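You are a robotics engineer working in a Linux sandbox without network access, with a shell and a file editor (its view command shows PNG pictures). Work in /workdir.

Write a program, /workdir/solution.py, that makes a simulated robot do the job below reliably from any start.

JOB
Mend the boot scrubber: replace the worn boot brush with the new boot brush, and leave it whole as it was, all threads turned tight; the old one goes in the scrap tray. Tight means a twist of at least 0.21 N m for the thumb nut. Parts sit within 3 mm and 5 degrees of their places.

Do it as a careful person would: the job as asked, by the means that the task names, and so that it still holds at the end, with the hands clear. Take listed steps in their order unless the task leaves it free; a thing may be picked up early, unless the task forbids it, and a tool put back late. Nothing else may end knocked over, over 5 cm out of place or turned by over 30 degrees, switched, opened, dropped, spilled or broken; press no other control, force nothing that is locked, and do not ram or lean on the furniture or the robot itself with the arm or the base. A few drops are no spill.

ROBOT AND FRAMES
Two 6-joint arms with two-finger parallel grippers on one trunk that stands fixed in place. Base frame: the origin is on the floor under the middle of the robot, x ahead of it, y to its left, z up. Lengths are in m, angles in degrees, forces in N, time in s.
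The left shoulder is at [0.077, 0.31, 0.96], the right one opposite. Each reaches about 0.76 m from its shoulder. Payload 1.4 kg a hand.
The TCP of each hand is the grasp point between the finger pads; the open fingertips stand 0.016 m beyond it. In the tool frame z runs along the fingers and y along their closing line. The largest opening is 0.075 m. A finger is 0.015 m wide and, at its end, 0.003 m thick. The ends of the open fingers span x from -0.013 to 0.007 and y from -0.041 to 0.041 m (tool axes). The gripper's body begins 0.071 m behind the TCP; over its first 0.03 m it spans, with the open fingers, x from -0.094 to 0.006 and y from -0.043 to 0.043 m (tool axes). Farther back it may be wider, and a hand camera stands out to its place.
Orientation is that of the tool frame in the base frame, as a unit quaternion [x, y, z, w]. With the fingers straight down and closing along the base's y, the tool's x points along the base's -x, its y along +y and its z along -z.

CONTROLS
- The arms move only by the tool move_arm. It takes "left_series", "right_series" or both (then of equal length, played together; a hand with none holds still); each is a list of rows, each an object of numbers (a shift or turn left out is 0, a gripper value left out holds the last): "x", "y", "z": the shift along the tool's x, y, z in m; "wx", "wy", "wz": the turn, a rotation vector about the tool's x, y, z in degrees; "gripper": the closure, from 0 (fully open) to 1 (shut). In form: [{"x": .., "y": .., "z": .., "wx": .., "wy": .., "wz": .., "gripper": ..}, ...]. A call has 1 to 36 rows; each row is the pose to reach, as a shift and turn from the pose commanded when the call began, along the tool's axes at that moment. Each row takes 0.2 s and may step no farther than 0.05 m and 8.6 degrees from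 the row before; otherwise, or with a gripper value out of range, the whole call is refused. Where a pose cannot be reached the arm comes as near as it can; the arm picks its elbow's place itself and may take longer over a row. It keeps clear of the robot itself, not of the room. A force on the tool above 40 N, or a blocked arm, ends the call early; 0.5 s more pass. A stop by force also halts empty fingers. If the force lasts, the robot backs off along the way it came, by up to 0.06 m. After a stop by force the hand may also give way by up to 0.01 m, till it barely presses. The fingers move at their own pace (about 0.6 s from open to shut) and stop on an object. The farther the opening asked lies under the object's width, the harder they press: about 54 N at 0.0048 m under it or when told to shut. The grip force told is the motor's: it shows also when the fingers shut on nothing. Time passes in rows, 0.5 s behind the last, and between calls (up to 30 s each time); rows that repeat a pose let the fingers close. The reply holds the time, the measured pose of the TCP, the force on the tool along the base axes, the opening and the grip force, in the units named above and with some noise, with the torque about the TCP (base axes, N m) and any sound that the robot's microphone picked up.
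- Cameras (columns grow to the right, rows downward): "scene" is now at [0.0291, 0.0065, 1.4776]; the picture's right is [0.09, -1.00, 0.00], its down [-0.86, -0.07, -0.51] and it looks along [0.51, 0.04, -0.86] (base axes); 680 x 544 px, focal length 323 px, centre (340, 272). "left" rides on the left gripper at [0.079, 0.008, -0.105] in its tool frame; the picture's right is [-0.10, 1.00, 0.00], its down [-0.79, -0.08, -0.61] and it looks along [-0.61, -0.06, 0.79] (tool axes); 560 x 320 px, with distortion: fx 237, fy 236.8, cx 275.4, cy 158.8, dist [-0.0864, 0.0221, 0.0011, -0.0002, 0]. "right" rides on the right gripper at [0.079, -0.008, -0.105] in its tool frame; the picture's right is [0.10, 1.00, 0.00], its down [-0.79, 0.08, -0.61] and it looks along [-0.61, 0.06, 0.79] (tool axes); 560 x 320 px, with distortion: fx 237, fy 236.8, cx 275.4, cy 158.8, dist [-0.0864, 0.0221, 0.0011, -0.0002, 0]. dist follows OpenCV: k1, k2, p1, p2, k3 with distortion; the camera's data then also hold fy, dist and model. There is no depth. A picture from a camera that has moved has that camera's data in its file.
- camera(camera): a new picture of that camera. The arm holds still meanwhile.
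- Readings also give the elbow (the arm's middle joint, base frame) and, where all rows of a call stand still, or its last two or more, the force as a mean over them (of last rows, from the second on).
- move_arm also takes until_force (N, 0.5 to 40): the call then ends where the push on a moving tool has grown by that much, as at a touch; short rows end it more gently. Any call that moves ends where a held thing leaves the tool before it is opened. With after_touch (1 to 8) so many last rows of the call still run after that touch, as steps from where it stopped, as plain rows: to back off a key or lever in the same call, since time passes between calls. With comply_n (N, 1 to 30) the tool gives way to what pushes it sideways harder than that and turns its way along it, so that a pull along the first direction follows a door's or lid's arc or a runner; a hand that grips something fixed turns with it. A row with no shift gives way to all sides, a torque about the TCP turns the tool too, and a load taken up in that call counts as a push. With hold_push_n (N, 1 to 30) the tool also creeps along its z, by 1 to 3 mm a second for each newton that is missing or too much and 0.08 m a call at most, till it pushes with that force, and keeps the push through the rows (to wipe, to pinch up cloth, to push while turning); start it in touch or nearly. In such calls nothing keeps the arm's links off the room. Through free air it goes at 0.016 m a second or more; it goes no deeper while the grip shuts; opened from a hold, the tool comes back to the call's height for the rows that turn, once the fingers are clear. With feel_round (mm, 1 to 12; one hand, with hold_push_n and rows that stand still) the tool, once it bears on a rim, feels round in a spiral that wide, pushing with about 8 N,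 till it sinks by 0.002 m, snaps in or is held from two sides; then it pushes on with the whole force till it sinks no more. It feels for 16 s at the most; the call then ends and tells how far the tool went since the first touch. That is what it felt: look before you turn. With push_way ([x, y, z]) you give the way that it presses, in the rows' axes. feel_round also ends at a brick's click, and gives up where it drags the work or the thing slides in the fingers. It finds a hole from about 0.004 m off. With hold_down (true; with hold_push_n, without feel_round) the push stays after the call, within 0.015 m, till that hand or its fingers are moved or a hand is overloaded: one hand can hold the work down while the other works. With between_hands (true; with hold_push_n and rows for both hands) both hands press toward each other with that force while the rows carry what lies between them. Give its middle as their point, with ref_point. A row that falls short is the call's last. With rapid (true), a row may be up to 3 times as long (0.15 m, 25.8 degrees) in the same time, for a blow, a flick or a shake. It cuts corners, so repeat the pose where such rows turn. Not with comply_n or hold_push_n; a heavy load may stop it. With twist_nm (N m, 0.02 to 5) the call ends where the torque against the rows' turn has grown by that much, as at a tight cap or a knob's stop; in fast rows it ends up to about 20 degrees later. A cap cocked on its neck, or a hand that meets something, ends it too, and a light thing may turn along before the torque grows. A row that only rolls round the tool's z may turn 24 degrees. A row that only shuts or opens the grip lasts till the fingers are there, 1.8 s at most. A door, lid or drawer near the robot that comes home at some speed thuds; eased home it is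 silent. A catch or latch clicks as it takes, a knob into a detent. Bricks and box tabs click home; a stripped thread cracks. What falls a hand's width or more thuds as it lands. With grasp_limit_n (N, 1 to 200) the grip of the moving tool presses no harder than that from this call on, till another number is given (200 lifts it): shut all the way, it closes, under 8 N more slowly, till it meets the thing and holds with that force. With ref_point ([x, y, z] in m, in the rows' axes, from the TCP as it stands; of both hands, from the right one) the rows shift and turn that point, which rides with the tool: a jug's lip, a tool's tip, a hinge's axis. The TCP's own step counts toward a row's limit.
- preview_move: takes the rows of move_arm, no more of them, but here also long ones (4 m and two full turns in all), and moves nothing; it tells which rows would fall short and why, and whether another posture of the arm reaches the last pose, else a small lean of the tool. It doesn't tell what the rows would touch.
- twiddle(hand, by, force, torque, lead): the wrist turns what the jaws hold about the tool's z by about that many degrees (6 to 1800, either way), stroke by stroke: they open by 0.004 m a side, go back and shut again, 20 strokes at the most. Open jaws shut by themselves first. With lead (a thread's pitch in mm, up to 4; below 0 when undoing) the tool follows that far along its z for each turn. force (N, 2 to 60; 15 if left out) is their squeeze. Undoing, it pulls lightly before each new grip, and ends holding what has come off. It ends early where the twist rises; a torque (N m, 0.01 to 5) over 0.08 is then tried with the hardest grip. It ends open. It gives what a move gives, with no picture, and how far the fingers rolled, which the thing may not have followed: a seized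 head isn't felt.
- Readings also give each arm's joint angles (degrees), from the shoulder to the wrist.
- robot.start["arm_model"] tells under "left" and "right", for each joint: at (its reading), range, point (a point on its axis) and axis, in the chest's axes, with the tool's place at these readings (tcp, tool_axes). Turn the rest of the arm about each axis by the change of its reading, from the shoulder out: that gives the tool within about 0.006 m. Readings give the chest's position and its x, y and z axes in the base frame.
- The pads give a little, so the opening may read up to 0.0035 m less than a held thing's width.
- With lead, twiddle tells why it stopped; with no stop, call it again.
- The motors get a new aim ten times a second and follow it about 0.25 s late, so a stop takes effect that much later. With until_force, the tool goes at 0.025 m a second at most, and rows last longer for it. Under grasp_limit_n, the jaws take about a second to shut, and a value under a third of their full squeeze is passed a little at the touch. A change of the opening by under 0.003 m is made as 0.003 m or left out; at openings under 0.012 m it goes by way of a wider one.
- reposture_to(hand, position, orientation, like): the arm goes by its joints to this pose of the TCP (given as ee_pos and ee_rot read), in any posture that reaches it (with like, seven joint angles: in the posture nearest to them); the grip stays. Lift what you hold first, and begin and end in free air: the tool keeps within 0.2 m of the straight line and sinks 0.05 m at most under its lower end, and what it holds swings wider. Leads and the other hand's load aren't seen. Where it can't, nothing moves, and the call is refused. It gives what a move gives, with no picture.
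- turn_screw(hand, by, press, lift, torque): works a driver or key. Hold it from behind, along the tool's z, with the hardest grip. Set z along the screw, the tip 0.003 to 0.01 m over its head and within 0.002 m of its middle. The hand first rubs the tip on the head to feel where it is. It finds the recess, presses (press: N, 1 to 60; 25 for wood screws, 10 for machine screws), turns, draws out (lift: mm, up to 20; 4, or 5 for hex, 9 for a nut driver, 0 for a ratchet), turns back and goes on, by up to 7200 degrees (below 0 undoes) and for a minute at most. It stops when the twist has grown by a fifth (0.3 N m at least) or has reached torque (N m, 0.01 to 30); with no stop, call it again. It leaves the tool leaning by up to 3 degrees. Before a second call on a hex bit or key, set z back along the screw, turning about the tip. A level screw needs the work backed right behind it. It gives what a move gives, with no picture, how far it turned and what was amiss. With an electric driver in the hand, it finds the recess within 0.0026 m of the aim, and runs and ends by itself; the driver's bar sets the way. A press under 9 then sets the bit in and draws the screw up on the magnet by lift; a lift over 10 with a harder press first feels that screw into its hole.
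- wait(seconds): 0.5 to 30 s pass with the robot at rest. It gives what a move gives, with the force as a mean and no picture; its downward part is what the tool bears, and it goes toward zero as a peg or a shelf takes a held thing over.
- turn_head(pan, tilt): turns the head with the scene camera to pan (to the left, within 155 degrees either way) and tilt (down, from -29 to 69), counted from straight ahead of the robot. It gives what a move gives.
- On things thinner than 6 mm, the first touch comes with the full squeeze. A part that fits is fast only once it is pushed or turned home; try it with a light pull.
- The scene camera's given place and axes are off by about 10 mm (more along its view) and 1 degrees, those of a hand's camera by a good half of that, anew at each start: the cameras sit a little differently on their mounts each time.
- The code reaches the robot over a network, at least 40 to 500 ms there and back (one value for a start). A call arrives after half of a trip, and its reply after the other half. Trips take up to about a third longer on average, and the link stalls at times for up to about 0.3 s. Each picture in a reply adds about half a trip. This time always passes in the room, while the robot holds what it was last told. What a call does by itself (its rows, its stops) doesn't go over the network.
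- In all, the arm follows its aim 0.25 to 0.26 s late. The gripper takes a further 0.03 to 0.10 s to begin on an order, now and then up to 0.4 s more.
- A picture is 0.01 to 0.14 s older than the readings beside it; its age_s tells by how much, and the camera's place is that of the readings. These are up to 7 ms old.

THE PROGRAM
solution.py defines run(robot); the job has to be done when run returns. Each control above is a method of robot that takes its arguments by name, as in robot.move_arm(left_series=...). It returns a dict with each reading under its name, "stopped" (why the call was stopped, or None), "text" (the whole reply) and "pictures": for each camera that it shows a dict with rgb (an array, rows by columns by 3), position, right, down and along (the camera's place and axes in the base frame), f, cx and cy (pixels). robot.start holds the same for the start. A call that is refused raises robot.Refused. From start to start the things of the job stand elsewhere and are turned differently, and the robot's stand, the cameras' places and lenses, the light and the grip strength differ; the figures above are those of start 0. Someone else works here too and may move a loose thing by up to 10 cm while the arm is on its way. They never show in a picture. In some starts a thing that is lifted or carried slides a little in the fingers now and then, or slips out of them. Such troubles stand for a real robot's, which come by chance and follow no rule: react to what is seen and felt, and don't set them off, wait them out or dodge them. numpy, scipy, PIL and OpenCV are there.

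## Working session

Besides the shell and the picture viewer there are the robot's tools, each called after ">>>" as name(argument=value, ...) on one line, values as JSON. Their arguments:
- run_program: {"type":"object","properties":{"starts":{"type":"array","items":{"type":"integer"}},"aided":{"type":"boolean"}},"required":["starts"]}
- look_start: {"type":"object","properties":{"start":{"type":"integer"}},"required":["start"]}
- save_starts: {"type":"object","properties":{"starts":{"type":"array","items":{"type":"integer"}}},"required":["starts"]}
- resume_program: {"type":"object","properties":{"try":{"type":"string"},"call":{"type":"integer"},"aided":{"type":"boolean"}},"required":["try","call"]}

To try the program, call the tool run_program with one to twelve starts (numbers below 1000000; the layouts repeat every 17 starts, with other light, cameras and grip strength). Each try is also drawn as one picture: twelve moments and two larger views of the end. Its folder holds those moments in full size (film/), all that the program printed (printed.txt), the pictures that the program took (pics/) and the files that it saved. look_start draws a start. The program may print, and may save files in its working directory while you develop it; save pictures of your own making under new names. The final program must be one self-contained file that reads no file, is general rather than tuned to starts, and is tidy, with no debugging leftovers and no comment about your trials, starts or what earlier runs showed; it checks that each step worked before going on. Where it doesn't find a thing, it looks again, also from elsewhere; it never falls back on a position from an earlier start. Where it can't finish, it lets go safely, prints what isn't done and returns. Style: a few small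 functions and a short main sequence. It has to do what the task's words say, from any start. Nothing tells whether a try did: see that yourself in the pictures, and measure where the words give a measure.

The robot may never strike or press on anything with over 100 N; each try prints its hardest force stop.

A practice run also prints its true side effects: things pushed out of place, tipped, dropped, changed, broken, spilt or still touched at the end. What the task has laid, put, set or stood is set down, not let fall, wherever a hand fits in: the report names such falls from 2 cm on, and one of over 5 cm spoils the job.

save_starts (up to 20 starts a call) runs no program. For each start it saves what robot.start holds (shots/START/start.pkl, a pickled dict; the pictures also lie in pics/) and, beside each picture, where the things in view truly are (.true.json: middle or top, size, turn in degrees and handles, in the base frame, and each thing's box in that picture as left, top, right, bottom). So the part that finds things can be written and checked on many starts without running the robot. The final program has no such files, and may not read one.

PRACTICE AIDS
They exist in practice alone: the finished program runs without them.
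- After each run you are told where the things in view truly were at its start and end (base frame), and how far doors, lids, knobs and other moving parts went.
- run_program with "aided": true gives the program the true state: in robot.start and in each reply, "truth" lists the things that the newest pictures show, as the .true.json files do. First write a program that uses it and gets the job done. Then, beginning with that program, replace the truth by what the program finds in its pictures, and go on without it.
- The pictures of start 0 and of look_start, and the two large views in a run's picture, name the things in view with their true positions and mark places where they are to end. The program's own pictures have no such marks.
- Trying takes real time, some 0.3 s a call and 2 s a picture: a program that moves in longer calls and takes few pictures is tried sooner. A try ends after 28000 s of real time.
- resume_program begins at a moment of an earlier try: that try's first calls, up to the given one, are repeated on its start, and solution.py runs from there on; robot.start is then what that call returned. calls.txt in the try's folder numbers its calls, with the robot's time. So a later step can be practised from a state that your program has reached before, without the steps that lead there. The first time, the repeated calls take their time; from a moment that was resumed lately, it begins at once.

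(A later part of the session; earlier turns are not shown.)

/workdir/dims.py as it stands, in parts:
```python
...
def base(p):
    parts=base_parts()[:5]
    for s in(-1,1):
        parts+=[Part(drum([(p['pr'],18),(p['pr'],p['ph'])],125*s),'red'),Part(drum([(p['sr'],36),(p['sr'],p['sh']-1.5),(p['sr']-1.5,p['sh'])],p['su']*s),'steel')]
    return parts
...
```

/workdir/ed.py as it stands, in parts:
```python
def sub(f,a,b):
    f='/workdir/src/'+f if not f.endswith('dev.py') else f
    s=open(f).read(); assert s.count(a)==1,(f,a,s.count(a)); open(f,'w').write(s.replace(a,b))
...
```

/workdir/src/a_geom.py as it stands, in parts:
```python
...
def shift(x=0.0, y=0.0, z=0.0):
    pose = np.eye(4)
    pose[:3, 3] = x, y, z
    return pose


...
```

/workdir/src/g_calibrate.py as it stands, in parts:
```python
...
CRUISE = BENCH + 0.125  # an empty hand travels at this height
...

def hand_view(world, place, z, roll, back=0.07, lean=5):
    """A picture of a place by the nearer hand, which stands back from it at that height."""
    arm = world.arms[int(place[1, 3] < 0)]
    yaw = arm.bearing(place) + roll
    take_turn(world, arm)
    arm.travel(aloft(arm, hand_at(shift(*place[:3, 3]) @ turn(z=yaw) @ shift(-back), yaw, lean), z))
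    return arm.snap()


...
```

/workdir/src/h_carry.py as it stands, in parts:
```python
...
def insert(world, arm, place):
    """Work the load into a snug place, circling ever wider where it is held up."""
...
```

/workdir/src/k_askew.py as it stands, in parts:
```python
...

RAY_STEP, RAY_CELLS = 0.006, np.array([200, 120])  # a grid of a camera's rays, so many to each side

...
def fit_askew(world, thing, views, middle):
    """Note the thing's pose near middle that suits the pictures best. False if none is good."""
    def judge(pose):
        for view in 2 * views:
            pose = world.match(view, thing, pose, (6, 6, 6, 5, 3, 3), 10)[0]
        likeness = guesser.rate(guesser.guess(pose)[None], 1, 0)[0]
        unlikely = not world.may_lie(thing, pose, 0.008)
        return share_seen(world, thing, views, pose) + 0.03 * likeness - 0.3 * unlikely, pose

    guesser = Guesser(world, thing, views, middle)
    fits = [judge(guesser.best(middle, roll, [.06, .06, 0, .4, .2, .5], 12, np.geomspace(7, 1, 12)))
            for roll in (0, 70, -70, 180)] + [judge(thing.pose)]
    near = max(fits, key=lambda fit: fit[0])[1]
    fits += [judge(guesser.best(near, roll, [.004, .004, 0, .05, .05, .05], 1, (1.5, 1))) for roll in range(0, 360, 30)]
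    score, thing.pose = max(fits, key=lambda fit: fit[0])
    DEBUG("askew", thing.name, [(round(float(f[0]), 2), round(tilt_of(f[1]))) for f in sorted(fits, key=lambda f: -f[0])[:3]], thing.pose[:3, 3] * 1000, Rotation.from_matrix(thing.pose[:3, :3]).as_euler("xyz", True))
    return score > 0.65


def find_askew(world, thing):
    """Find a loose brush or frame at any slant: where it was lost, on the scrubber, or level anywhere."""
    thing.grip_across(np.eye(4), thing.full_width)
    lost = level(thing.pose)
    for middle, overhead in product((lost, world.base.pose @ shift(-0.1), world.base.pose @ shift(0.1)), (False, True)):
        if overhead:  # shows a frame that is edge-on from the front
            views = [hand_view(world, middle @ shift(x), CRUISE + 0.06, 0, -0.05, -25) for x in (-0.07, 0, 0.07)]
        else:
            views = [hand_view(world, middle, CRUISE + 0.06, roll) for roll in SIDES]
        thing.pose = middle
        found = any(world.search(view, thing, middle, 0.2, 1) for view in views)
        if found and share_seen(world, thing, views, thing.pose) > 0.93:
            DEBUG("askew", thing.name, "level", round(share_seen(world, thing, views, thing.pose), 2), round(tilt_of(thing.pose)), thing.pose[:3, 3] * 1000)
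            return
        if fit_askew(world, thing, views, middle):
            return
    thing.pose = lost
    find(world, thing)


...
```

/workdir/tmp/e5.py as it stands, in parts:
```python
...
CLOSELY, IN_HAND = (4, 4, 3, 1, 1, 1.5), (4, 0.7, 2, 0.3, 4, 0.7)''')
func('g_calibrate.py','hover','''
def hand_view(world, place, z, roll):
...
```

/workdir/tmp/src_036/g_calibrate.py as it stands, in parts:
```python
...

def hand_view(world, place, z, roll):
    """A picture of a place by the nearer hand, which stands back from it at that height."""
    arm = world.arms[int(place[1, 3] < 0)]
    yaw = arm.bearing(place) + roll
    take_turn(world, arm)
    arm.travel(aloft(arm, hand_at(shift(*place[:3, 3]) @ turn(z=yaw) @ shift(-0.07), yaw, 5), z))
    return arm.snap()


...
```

```bash
cd /workdir && cat > tmp/e1.py <<'EOF'
import sys; sys.path.insert(0,'.')
from ed import *
sub('k_askew.py','''    for middle, overhead in product((lost, world.base.pose @ shift(-0.1), world.base.pose @ shift(0.1)), (False, True)):
        if overhead:  # shows a frame that is edge-on from the front
            views = [hand_view(world, middle @ shift(x), CRUISE + 0.06, 0, -0.05, -25) for x in (-0.07, 0, 0.07)]
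        else:
            views = [hand_view(world, middle, CRUISE + 0.06, roll) for roll in SIDES]
''','''    middles = lost, world.base.pose @ shift(-0.1), world.base.pose @ shift(0.1)
    for middle, rolls in product(middles, (SIDES, ENDS)):
        views = [hand_view(world, middle, CRUISE + 0.06, roll) for roll in rolls]
''')
sub('k_askew.py','''RAY_STEP, RAY_CELLS''','''ENDS = (90, -90)  # the hand's rolls for looking at a frame that is edge-on from the front
RAY_STEP, RAY_CELLS''')
sub('k_askew.py','return score > 0.65','return score > 0.68')
sub('g_calibrate.py','''def hand_view(world, place, z, roll, back=0.07, lean=5):''','''def hand_view(world, place, z, roll):''')
sub('g_calibrate.py','''@ shift(-back), yaw, lean), z))''','''@ shift(-0.07), yaw, 5), z))''')
EOF
python tmp/e1.py; grep -n "hand_view(" src/*.py; cat ed.py; cat plantest.py | head -70; cat tmp/al.py | head -50
```

```text
src/g_calibrate.py:40:def hand_view(world, place, z, roll):
src/g_calibrate.py:63:        if (known or roll) and world.search(hand_view(world, middle, CRUISE + 0.06, roll), thing, middle, 0.2, least):
src/j_fallen.py:10:    views, found = [hand_view(world, middle, CRUISE + 0.05, roll) for roll in SIDES], []
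src/j_fallen.py:25:    views, fits = [hand_view(world, spot, CRUISE, roll) for roll in SIDES], []
src/k_askew.py:126:        views = [hand_view(world, middle, CRUISE + 0.06, roll) for roll in rolls]
def sub(f,a,b):
    f='/workdir/src/'+f if not f.endswith('dev.py') else f
    s=open(f).read(); assert s.count(a)==1,(f,a,s.count(a)); open(f,'w').write(s.replace(a,b))
def func(f,name,new):
    """replace a top-level function"""
    import re
    f='/workdir/src/'+f; s=open(f).read(); i=s.index('def %s('%name); m=re.search(r'\n\n\n|\n*\Z',s[i:])
    open(f,'w').write(s[:i]+new.strip('\n')+s[i+m.start():])
import sys; sys.path.insert(0,'/workdir')
import pickle,glob,numpy as np,dev,cv2,mont,time
dev.load(globals()); dev.SAVE[0]=False
out=[]
import json
PICS={15: ('036_start83', 286), 16: ('036_start84', 228), 0: ('036_start85', 232), 1: ('037_start1', 231), 2: ('037_start2', 228), 3: ('037_start3', 265), 4: ('036_start89', 229), 5: ('037_start5', 229), 6: ('037_start6', 236), 7: ('037_start7', 245), 8: ('036_start93', 251), 13: ('032_start81', 277), 14: ('037_start14', 229), 10: ('037_start10', 243), 12: ('037_start12', 232), 9: ('037_start9', 234)}
def picture(run,n,cam='scene'):
    p=json.load(open(f'/workdir/runs/{run}/pics/{n:03d}_{cam}.json')); p['rgb']=cv2.imread(f'/workdir/runs/{run}/pics/{n:03d}_{cam}.png')[:,:,::-1].copy(); return p
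def DEBUG(k,*a):
    if k in('plan',): out.append('%s %d %d %d/%d'%(a[1][0],a[2],a[3]*1000,a[4],a[5]))
for i in range(17):
    S=pickle.load(open(glob.glob('runs/01[56]_start%d/S.pkl'%(i+17))[0],'rb')); v=View(picture(*PICS[i]) if i in PICS else S['scene']); T={t['name']:t for t in S['truth']}
    class R: start=pickle.load(open('shots/%d/start.pkl'%i,'rb'))
    w=World(R); t0=time.time(); err=[]
    for t,k in((w.base,'scrubber base'),(w.tray,'scrap tray'),(w.new,'new boot brush')):
        pass
        w.move(t,shift(*T[k]['centre'][:2],.78)@turn(z=T[k]['yaw']))
    seen=w.base.pose.copy(); p,sh=w.match(v,w.base,seen,(20,20,20,2,2,2),20); v.pose=seen@inv(p)@v.pose
    t1=time.time(); out.clear(); J=job(w)
    for n in w.nuts:
        a,l,y=plan_strokes(w,n); out.append('%s %d %d'%(a.name[0],l,np.ptp(y)))
        n.pose=w.base.pose@shift(w.seats[n][0,3],-.068,PLATE_TOP)
    w.frame.host=None;w.frame.pose=shift(-5)
    plan(w,w.worn,J[4][3]) or out.append('NO worn'); w.worn.pose=shift(-5);w.worn.host=None
    plan(w,w.new,J[5][3]) or out.append('NO new'); w.new.pose=J[5][3].pose
    w.frame.pose=J[6][3].pose
    w.bare=bare_bench(v,WORK_AREA,MAP_CELLS)
    P=list(free_places(w,w.frame)); p=next((p for p in P if plan(w,w.frame,p)),None); out.append('NO frame' if not p else '%d/%d:(%d,%d,%d)'%(P.index(p),len(P),*p.pose[:2,3]*1000,yaw_of(p.pose)))
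    for n in w.nuts: plan(w,n,Place(w.base,w.seats[n]@shift(z=.0075))) or out.append('NO nut')
    print(i,err,' | '.join(out),'%.0f %.0f'%(t1-t0,time.time()-t1))
import sys,time; sys.path.insert(0,'/workdir')
from askset import *
C=pickle.load(open('tmp/askset.pkl','rb'))
class Stop(Exception): pass
def stop(*a): raise Stop
off.seize=stop; S=[]; off.DEBUG=lambda k,*a: S.append(a) if k=='right' else None
for k in map(int,sys.argv[1:]):
    w,t,V=setup(*C[k]); t.pose=pickle.load(open(f'tmp/ak_{k}.pkl','rb')); t0=time.time()
    try: lay_on_bench(w,t)
    except Stop: log(k,C[k][-1][4],round(time.time()-t0),*S[-1])
    except Mishap: log(k,C[k][-1][4],round(time.time()-t0),'NONE',len(holds_on(w,t)))
```

```bash
cd /workdir && (python plantest.py 2>&1 | tail -20) ; python tmp/al.py 5 8 9 13 2>&1 | tail
```

```text
0 [] l 0 200 | r 0 200 | r 5 0 42/-1 | l 15 -35 72/-64 | l -10 -12 120/67 | 0/29:(333,427,-90) | l 5 0 7/5 | r 5 0 -11/-4 0 2
1 [] l 0 200 | r 0 200 | r 5 0 27/-20 | l 5 -35 -8/-59 | l -20 -12 127/35 | 0/5:(261,472,-105) | l 5 0 -91/-15 | r 5 0 26/16 0 2
2 [] l 0 200 | r 0 200 | r 25 0 38/-12 | l 5 -35 21/-67 | l 0 -12 119/59 | 0/11:(279,445,-90) | l 5 0 1/0 | r 5 0 -18/-11 0 2
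3 [] l 0 200 | r 0 200 | r 20 0 54/0 | l 5 -35 14/-54 | l 5 -12 -52/-105 | 0/45:(351,364,-90) | l 5 0 0/-4 | r 5 0 3/7 0 2
4 [] l 5 200 | r 10 200 | r 35 0 41/-3 | l 10 -35 -27/-76 | l -10 -12 109/85 | 0/38:(378,337,-90) | l 5 0 -5/-26 | r 5 0 45/70 0 2
5 [] l 0 200 | r 0 200 | r 25 0 33/-15 | l 5 -35 -77/-76 | l 0 -12 110/64 | 0/10:(333,445,-90) | l 5 0 -8/-8 | r 5 0 -26/-18 0 2
6 [] l 0 200 | r 0 200 | r 10 0 37/-8 | l 0 -35 18/-64 | l -10 -12 121/53 | 0/34:(315,499,-90) | l 5 0 6/3 | r 5 0 -19/-11 0 2
7 [] l 0 200 | r 5 200 | r 30 0 54/-11 | l 5 -35 74/-56 | l 0 -12 -53/-112 | 0/38:(351,409,-90) | l 5 0 -2/-6 | r 5 0 2/6 0 2
8 [] l 10 200 | r 10 200 | r 35 0 47/-4 | l 25 -35 -48/-69 | l 25 -12 -67/-72 | 0/15:(477,499,-45) | l 5 0 -17/-59 | r 5 0 53/78 0 2
9 [] l 0 200 | r 0 200 | r 5 0 45/0 | l 10 -35 75/-59 | l 10 -12 -57/-98 | 0/38:(351,328,-90) | l 5 0 -6/-9 | r 5 0 -7/0 0 1
10 [] l 0 200 | r 0 200 | r 15 0 35/-23 | l 5 -35 2/-64 | l -10 -12 122/31 | 0/18:(333,571,-105) | l 5 0 4/1 | r 5 0 -22/-14 0 2
11 [] l 0 200 | r 0 200 | r 10 0 56/0 | l 5 -35 -78/-49 | l 5 -12 -46/-98 | 0/7:(342,328,-90) | l 5 0 7/1 | r 5 0 7/11 0 1
12 [] l 0 200 | r 0 200 | r 15 0 40/-5 | l 5 -35 8/-67 | l 0 -12 118/50 | 0/22:(351,553,-90) | l 5 0 3/1 | r 5 0 -15/-8 0 2
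13 [] l 0 200 | r 15 133 | r 40 -20 65/-7 | l 20 -35 23/-53 | l 5 -12 -51/-119 | 0/46:(405,481,-90) | l 5 0 2/-2 | r -5 0 -107/-105 0 6
14 [] l 0 200 | r 0 200 | r 5 0 60/3 | l 5 -35 13/-27 | l -5 -12 -25/-127 | 0/32:(270,445,-90) | l 5 0 -43/-14 | r 5 0 -2/0 0 2
15 [] l 10 133 | l 15 66 | r 40 -60 36/-15 | l -5 -50 -24/100 | l -15 -12 95/106 | 1/15:(531,571,-45) | l 15 0 -1/0 | l 15 0 11/8 0 15
16 [] l 0 200 | r 0 200 | r 5 0 42/8 | l 10 -35 43/-58 | l 10 -12 -56/-109 | 0/51:(306,373,-90) | l 5 0 -4/-8 | r 5 0 -9/-1 0 2
5 40 1 new brush left width 0.052 [ 0.  0. 11.] roll -125 slants 38 55 [387.   589.   819.82]
8 98 10 worn brush right width 0.039 [30.   8.4 19.5] roll -35 slants 14 56 [306.   265.   794.42]
9 113 23 worn brush right width 0.039 [ 0.   0.  19.5] roll 40 slants 36 56 [306.   265.   795.94]
13 113 4 worn brush right width 0.039 [ 0.   0.  19.5] roll 35 slants 22 55 [ 432.   -401.    794.22]
```

```bash
cd /workdir && cat tmp/drop_big.py; cat tmp/drop_experiment.py; cat story2.py; cat dev.py | head -80
```

```text
import sys,pickle,traceback; sys.path.insert(0,'/workdir')
import dev; dev.load(globals())
_carry=carry; LEFT={}; W=[None]; RNG=[None]
def carry(arm,*goals,**o):
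    w=W[0]; t=arm.load
    if len(goals)==7 and t not in w.nuts and tilt_of(t.pose)<LEVEL and LEFT.get((t,len(LEFT) and STEP[0]),1)>0:
        near=[k for k,g in enumerate(goals) if gap(g@inv(arm.grasp),w.base.pose)[0]<0.2]
        if near:
            LEFT[(t,STEP[0])]=0; LEFT['x']=0
            fine=[between(a,b,s) for a,b in zip(goals,goals[1:]) for s in (.25,.5,.75,1)]
            near=[k for k,g in enumerate(fine) if norm((g@inv(arm.grasp))[:2,3]-w.base.pose[:2,3])<0.15]
            k=int(RNG[0].choice(near)); arm.line(*[fine[j] for j in range(k%4,k+1,4)],speed=.12)
            arm.line(*fine[k:k+2],speed=.12,closures=[0.,0.]); arm.grip(FULL_OPENING)
            log('DROPPED',t.name,k); raise Mishap('dropped for the test')
    return _carry(arm,*goals,**o)
STEP=[0]; LEFT['x']=0
def run(robot):
    pickle.dump(robot.start,open('start.pkl','wb')); w=W[0]=World(dev.Proxy(robot)); dev.ROBOT[0]=w.robot
    RNG[0]=np.random.default_rng(int(robot.start['left_ee_pos'][1]*1e5))
    for i,(name,f,*a) in enumerate(job(w)[:7]):
        log('=====',i,name); STEP[0]=i
        try: f(w,*a)
        except Exception as e: log('FAILED',i,name,repr(e),traceback.format_exc()[-700:]); print('FAILED',name,e); break
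        dev.save(w,str(i))
    else: log('ALL DONE')
    pickle.dump(dev.MOVES,open('moves.pkl','wb'))
    for a in w.arms: let_go(a); go_home(a)
import sys,pickle,traceback; sys.path.insert(0,'/workdir')
import dev; dev.load(globals())
def run(robot):
    pickle.dump(robot.start,open('start.pkl','wb')); w=World(dev.Proxy(robot)); dev.ROBOT[0]=w.robot
    rng=np.random.default_rng(int(robot.start['left_ee_pos'][1]*1e5))
    get_ready(w); nut=w.nuts[int(rng.integers(2))]; take_off(w,nut); dev.save(w,'1')
    park=Place(w.base, shift(w.seats[nut][0, 3], -0.068, PLATE_TOP))
    for k in range(5):
        log('===== cycle',k,w.robot.n)
        try:
            arm=pick(w,nut,park); rise(arm,BENCH+0.1)
            spot=w.base.pose@shift(w.seats[nut][0,3]*rng.uniform(.95,1.1),-0.06 if k%2 else -0.13,0.075 if k%2 else .06)
            yaw=arm.bearing(spot)+rng.uniform(-40,40)
            arm.line(at_height(hand_at(spot,yaw,20),BENCH+.1),hand_at(spot,yaw,rng.uniform(32,50))@turn(x=rng.uniform(-12,12)))
            arm.grip(nut.opening); nut.pose=arm.pose@inv(arm.grasp); arm.load=None
            first=[True]
            def act(world,thing):
                if first.pop() if first else False: raise Mishap('dropped for the test')
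                put(w,pick(w,nut,park),park)
            persist(act,w,nut,w.base); log('CYCLE OK',nut.mishaps)
        except Exception as e: log('FAILED',repr(e),traceback.format_exc()[-600:]); break
    pickle.dump(dev.MOVES,open('moves.pkl','wb'))
    for a in w.arms: let_go(a); go_home(a)
import sys,re
for run in sys.argv[1:]:
    L=open(f'runs/{run}/dbg.txt').read().split('\n'); out='#### '+run
    for i,l in enumerate(L):
        if l.startswith('====='): out+='\n'+l[6:7]+': '
        elif l.startswith('askew'):
            tr=eval(L[i+1].split('truth')[1].split('] [')[0]+']') if 'truth' in L[i+1] else []
            T=f'T{tr[0][5]}' if tr else 'T?'
            if ' level ' in l: out+=f'<lev {l.split(" level ")[1].split(" [")[0]} {T}> '
            else:
                f=eval(l[l.index('['):l.index(']')+1])[0]; out+=f'<{f[0]} {f[1]}° {T}> '
        elif l.startswith('right '): out+='R('+re.sub(r'\s+',' ',l[l.index('width')+6:l.rindex('[')])+') '
        elif l.startswith('via'): out+='VIA '
        elif l.startswith('lies'): out+='<nut> '
        elif l.startswith('MISHAP'): out+='DROP ' if 'test' in l else '!'+re.sub('the (scraper frame|new brush|worn brush|left nut|right nut) ','',l[7:])+'! '
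        elif l.startswith(('ALL','FAILED')): out+=l[:110]
    print(re.sub(r'\n\d: (?=\n)','',out))
"""development helpers: join the sources, log to files"""
import glob,pickle,os,cv2,numpy as np
def source(): return ''.join(open(f).read() for f in sorted(glob.glob('/workdir/src/*.py')))
N=[0]; LOGF=[None]; FITS=[]
def log(*a):
    if LOGF[0] is None: LOGF[0]=open('dbg.txt','a')
    with np.printoptions(precision=2,suppress=True,linewidth=200):
        print(*a,file=LOGF[0],flush=True)
def overlay(view,uv,ok,s=2):
    im=cv2.resize(view.rgb[:,:,::-1],None,fx=s,fy=s,interpolation=cv2.INTER_CUBIC)
    for p,o in zip(uv,ok):
        cv2.circle(im,tuple((((p+0.5)*s-0.5)*16).astype(int)),16,(0,255,0) if o else (255,0,255),-1,cv2.LINE_AA,4)
    return im
MOVES=[]; SAVE=[True]; LAST=[0]
def DEBUG(kind,*a):
    if kind=='fit':
        FITS.append(a); del FITS[:-40]
        if SAVE[0]:
            N[0]+=1; os.makedirs('fits',exist_ok=True); cv2.imwrite('fits/%03d.jpg'%N[0],overlay(*a),[1,80]); LAST[0]=(N[0],len(a[2]))
    elif kind=='input':
        if SAVE[0]:
            v=a[0]; os.makedirs('fits',exist_ok=True)
            if getattr(v,'file',None) is None: v.file='fits/v%03d.png'%(N[0]+1); cv2.imwrite(v.file,v.rgb[:,:,::-1])
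            pk=lambda P:[p.__dict__ for p in P]
            pickle.dump(({k:x for k,x in v.__dict__.items() if k not in('rgb','colour','hand')},pk(a[1]),a[2],a[3],pk(a[4]),a[5]),open('fits/%03d.pkl'%(N[0]+1),'wb'))
    elif kind=='move':
        arm,opt,n=a; r=arm.reply
        MOVES.append((arm.name,arm.aim,arm.joints,n,opt,arm.load and arm.load.name,arm.closure,np.array(r[arm.name+'_ft_force']),r['time_s']))
        ex=[l for l in r['text'].split('\n') if not l.startswith(('left_','right_','time','chest','head','left joints','right joints'))]
        log('  t%.1f'%r['time_s'],arm.name[0],'n',n,arm.pose[:3,3]*1000,'F',np.array(r[arm.name+'_ft_force']),'Tz',r[arm.name+'_ft_torque'][2],'w',round(arm.opening*1000,1),'g',r[arm.name+'_grip_force'],opt or '',*ex)
    else:
        log(kind,*a,*(['fit',LAST[0]] if kind=='look' else []))
        if kind=='askew' and ROBOT[0]: log('    truth',short(ROBOT[0].seen,a[0].split()[-1 if 'frame' in a[0] else 0]),short(ROBOT[0].seen,'scrubber base'))
        if kind in('lies','spots'): log('    truth',[t for t in short(ROBOT[0].seen,'nut')])
        if kind in('put','MISHAP','aligned','found') and ROBOT[0]: log('    truth',ROBOT[0].n,*short(ROBOT[0].last if kind=='put' else ROBOT[0].seen,'scrubber base','boot','frame','nut','tray'))
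def load(g):
    g['DEBUG']=DEBUG; g['log']=log
    exec(compile(source(),'joined','exec'),g)
class Proxy:
    """counts calls; keeps the newest truth"""
    def __init__(s,robot,n=0):
        s.r=robot; s.n=n; s.start=robot.start; s.Refused=robot.Refused; s.truth={}; s.seen={}; s.note(robot.start)
    def note(s,rep):
        for t in rep.get('truth') or []:
            k=t['name']
            if k=='thumb nut':
                old=[kk for kk in s.truth if kk.startswith('nut')]
                near=[kk for kk in old if np.linalg.norm(np.array(s.truth[kk]['centre'])-t['centre'])<0.02]
                k=near[0] if near else 'nut%d'%len(old)
            s.truth[k]=t
        s.last=rep
        if rep.get('truth'): s.seen=rep
    def __getattr__(s,k):
        f=getattr(s.r,k)
        def g(**a):
            rep=f(**a); s.n+=1; s.note(rep); return rep
        return g
def short(rep,*keys):
    return [(t['name'][:9],*[round(c*1000) for c in t['centre']],t.get('yaw'),t.get('tilt')) for t in rep.get('truth') or [] if 'centre' in t and any(k in t['name'] for k in keys)]
def save(world,tag):
    ix=lambda t: None if t is None else world.things.index(t)
    st={'n':world.robot.n,'arms':[{k:v for k,v in a.__dict__.items() if k not in('robot','reply')}|{'load':ix(a.load)} for a in world.arms],
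        'poses':[(t.pose,ix(t.host),t.seated) for t in world.things],'extra':{k:v for k,v in world.__dict__.items() if isinstance(v,(np.ndarray,float,int))}}
    pickle.dump(st,open('state_%s.pkl'%tag,'wb')); log('== saved',tag,'call',world.robot.n)
def restore(g,robot,path):
    st=pickle.load(open(path,'rb'))
    class R: start=pickle.load(open(os.path.dirname(path)+'/start.pkl','rb'))
    pickle.dump(R.start,open('start.pkl','wb'))
    w=g['World'](R); w.robot=Proxy(robot,st['n']); th=lambda i: None if i is None else w.things[i]
    for a,d in zip(w.arms,st['arms']): d.pop('limits',0); a.__dict__.update(d); a.robot=w.robot; a.load=th(a.load)
    for t,(p,h,*s) in zip(w.things,st['poses']): t.pose=p; t.host=th(h); t.seated=s[0] if s else t is w.worn
    w.__dict__.update(st['extra']); r=w.robot.wait(seconds=.5)
    if w.bare.shape[0]==401: w.bare=np.pad(np.uint8(w.bare>0),50)
    for a in w.arms: a.read(r)
    return w
def main(g,robot,resume=None,first=0,last=99):
    import traceback
    if resume: w=restore(g,robot,resume)
    else: pickle.dump(robot.start,open('start.pkl','wb')); w=g['World'](Proxy(robot))
    ROBOT[0]=w.robot
```

```bash
cd /workdir && rm -rf tmp/src_040 && cp -r src tmp/src_040 && cp tmp/drop_big.py solution.py
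```

```text
(no output)
```

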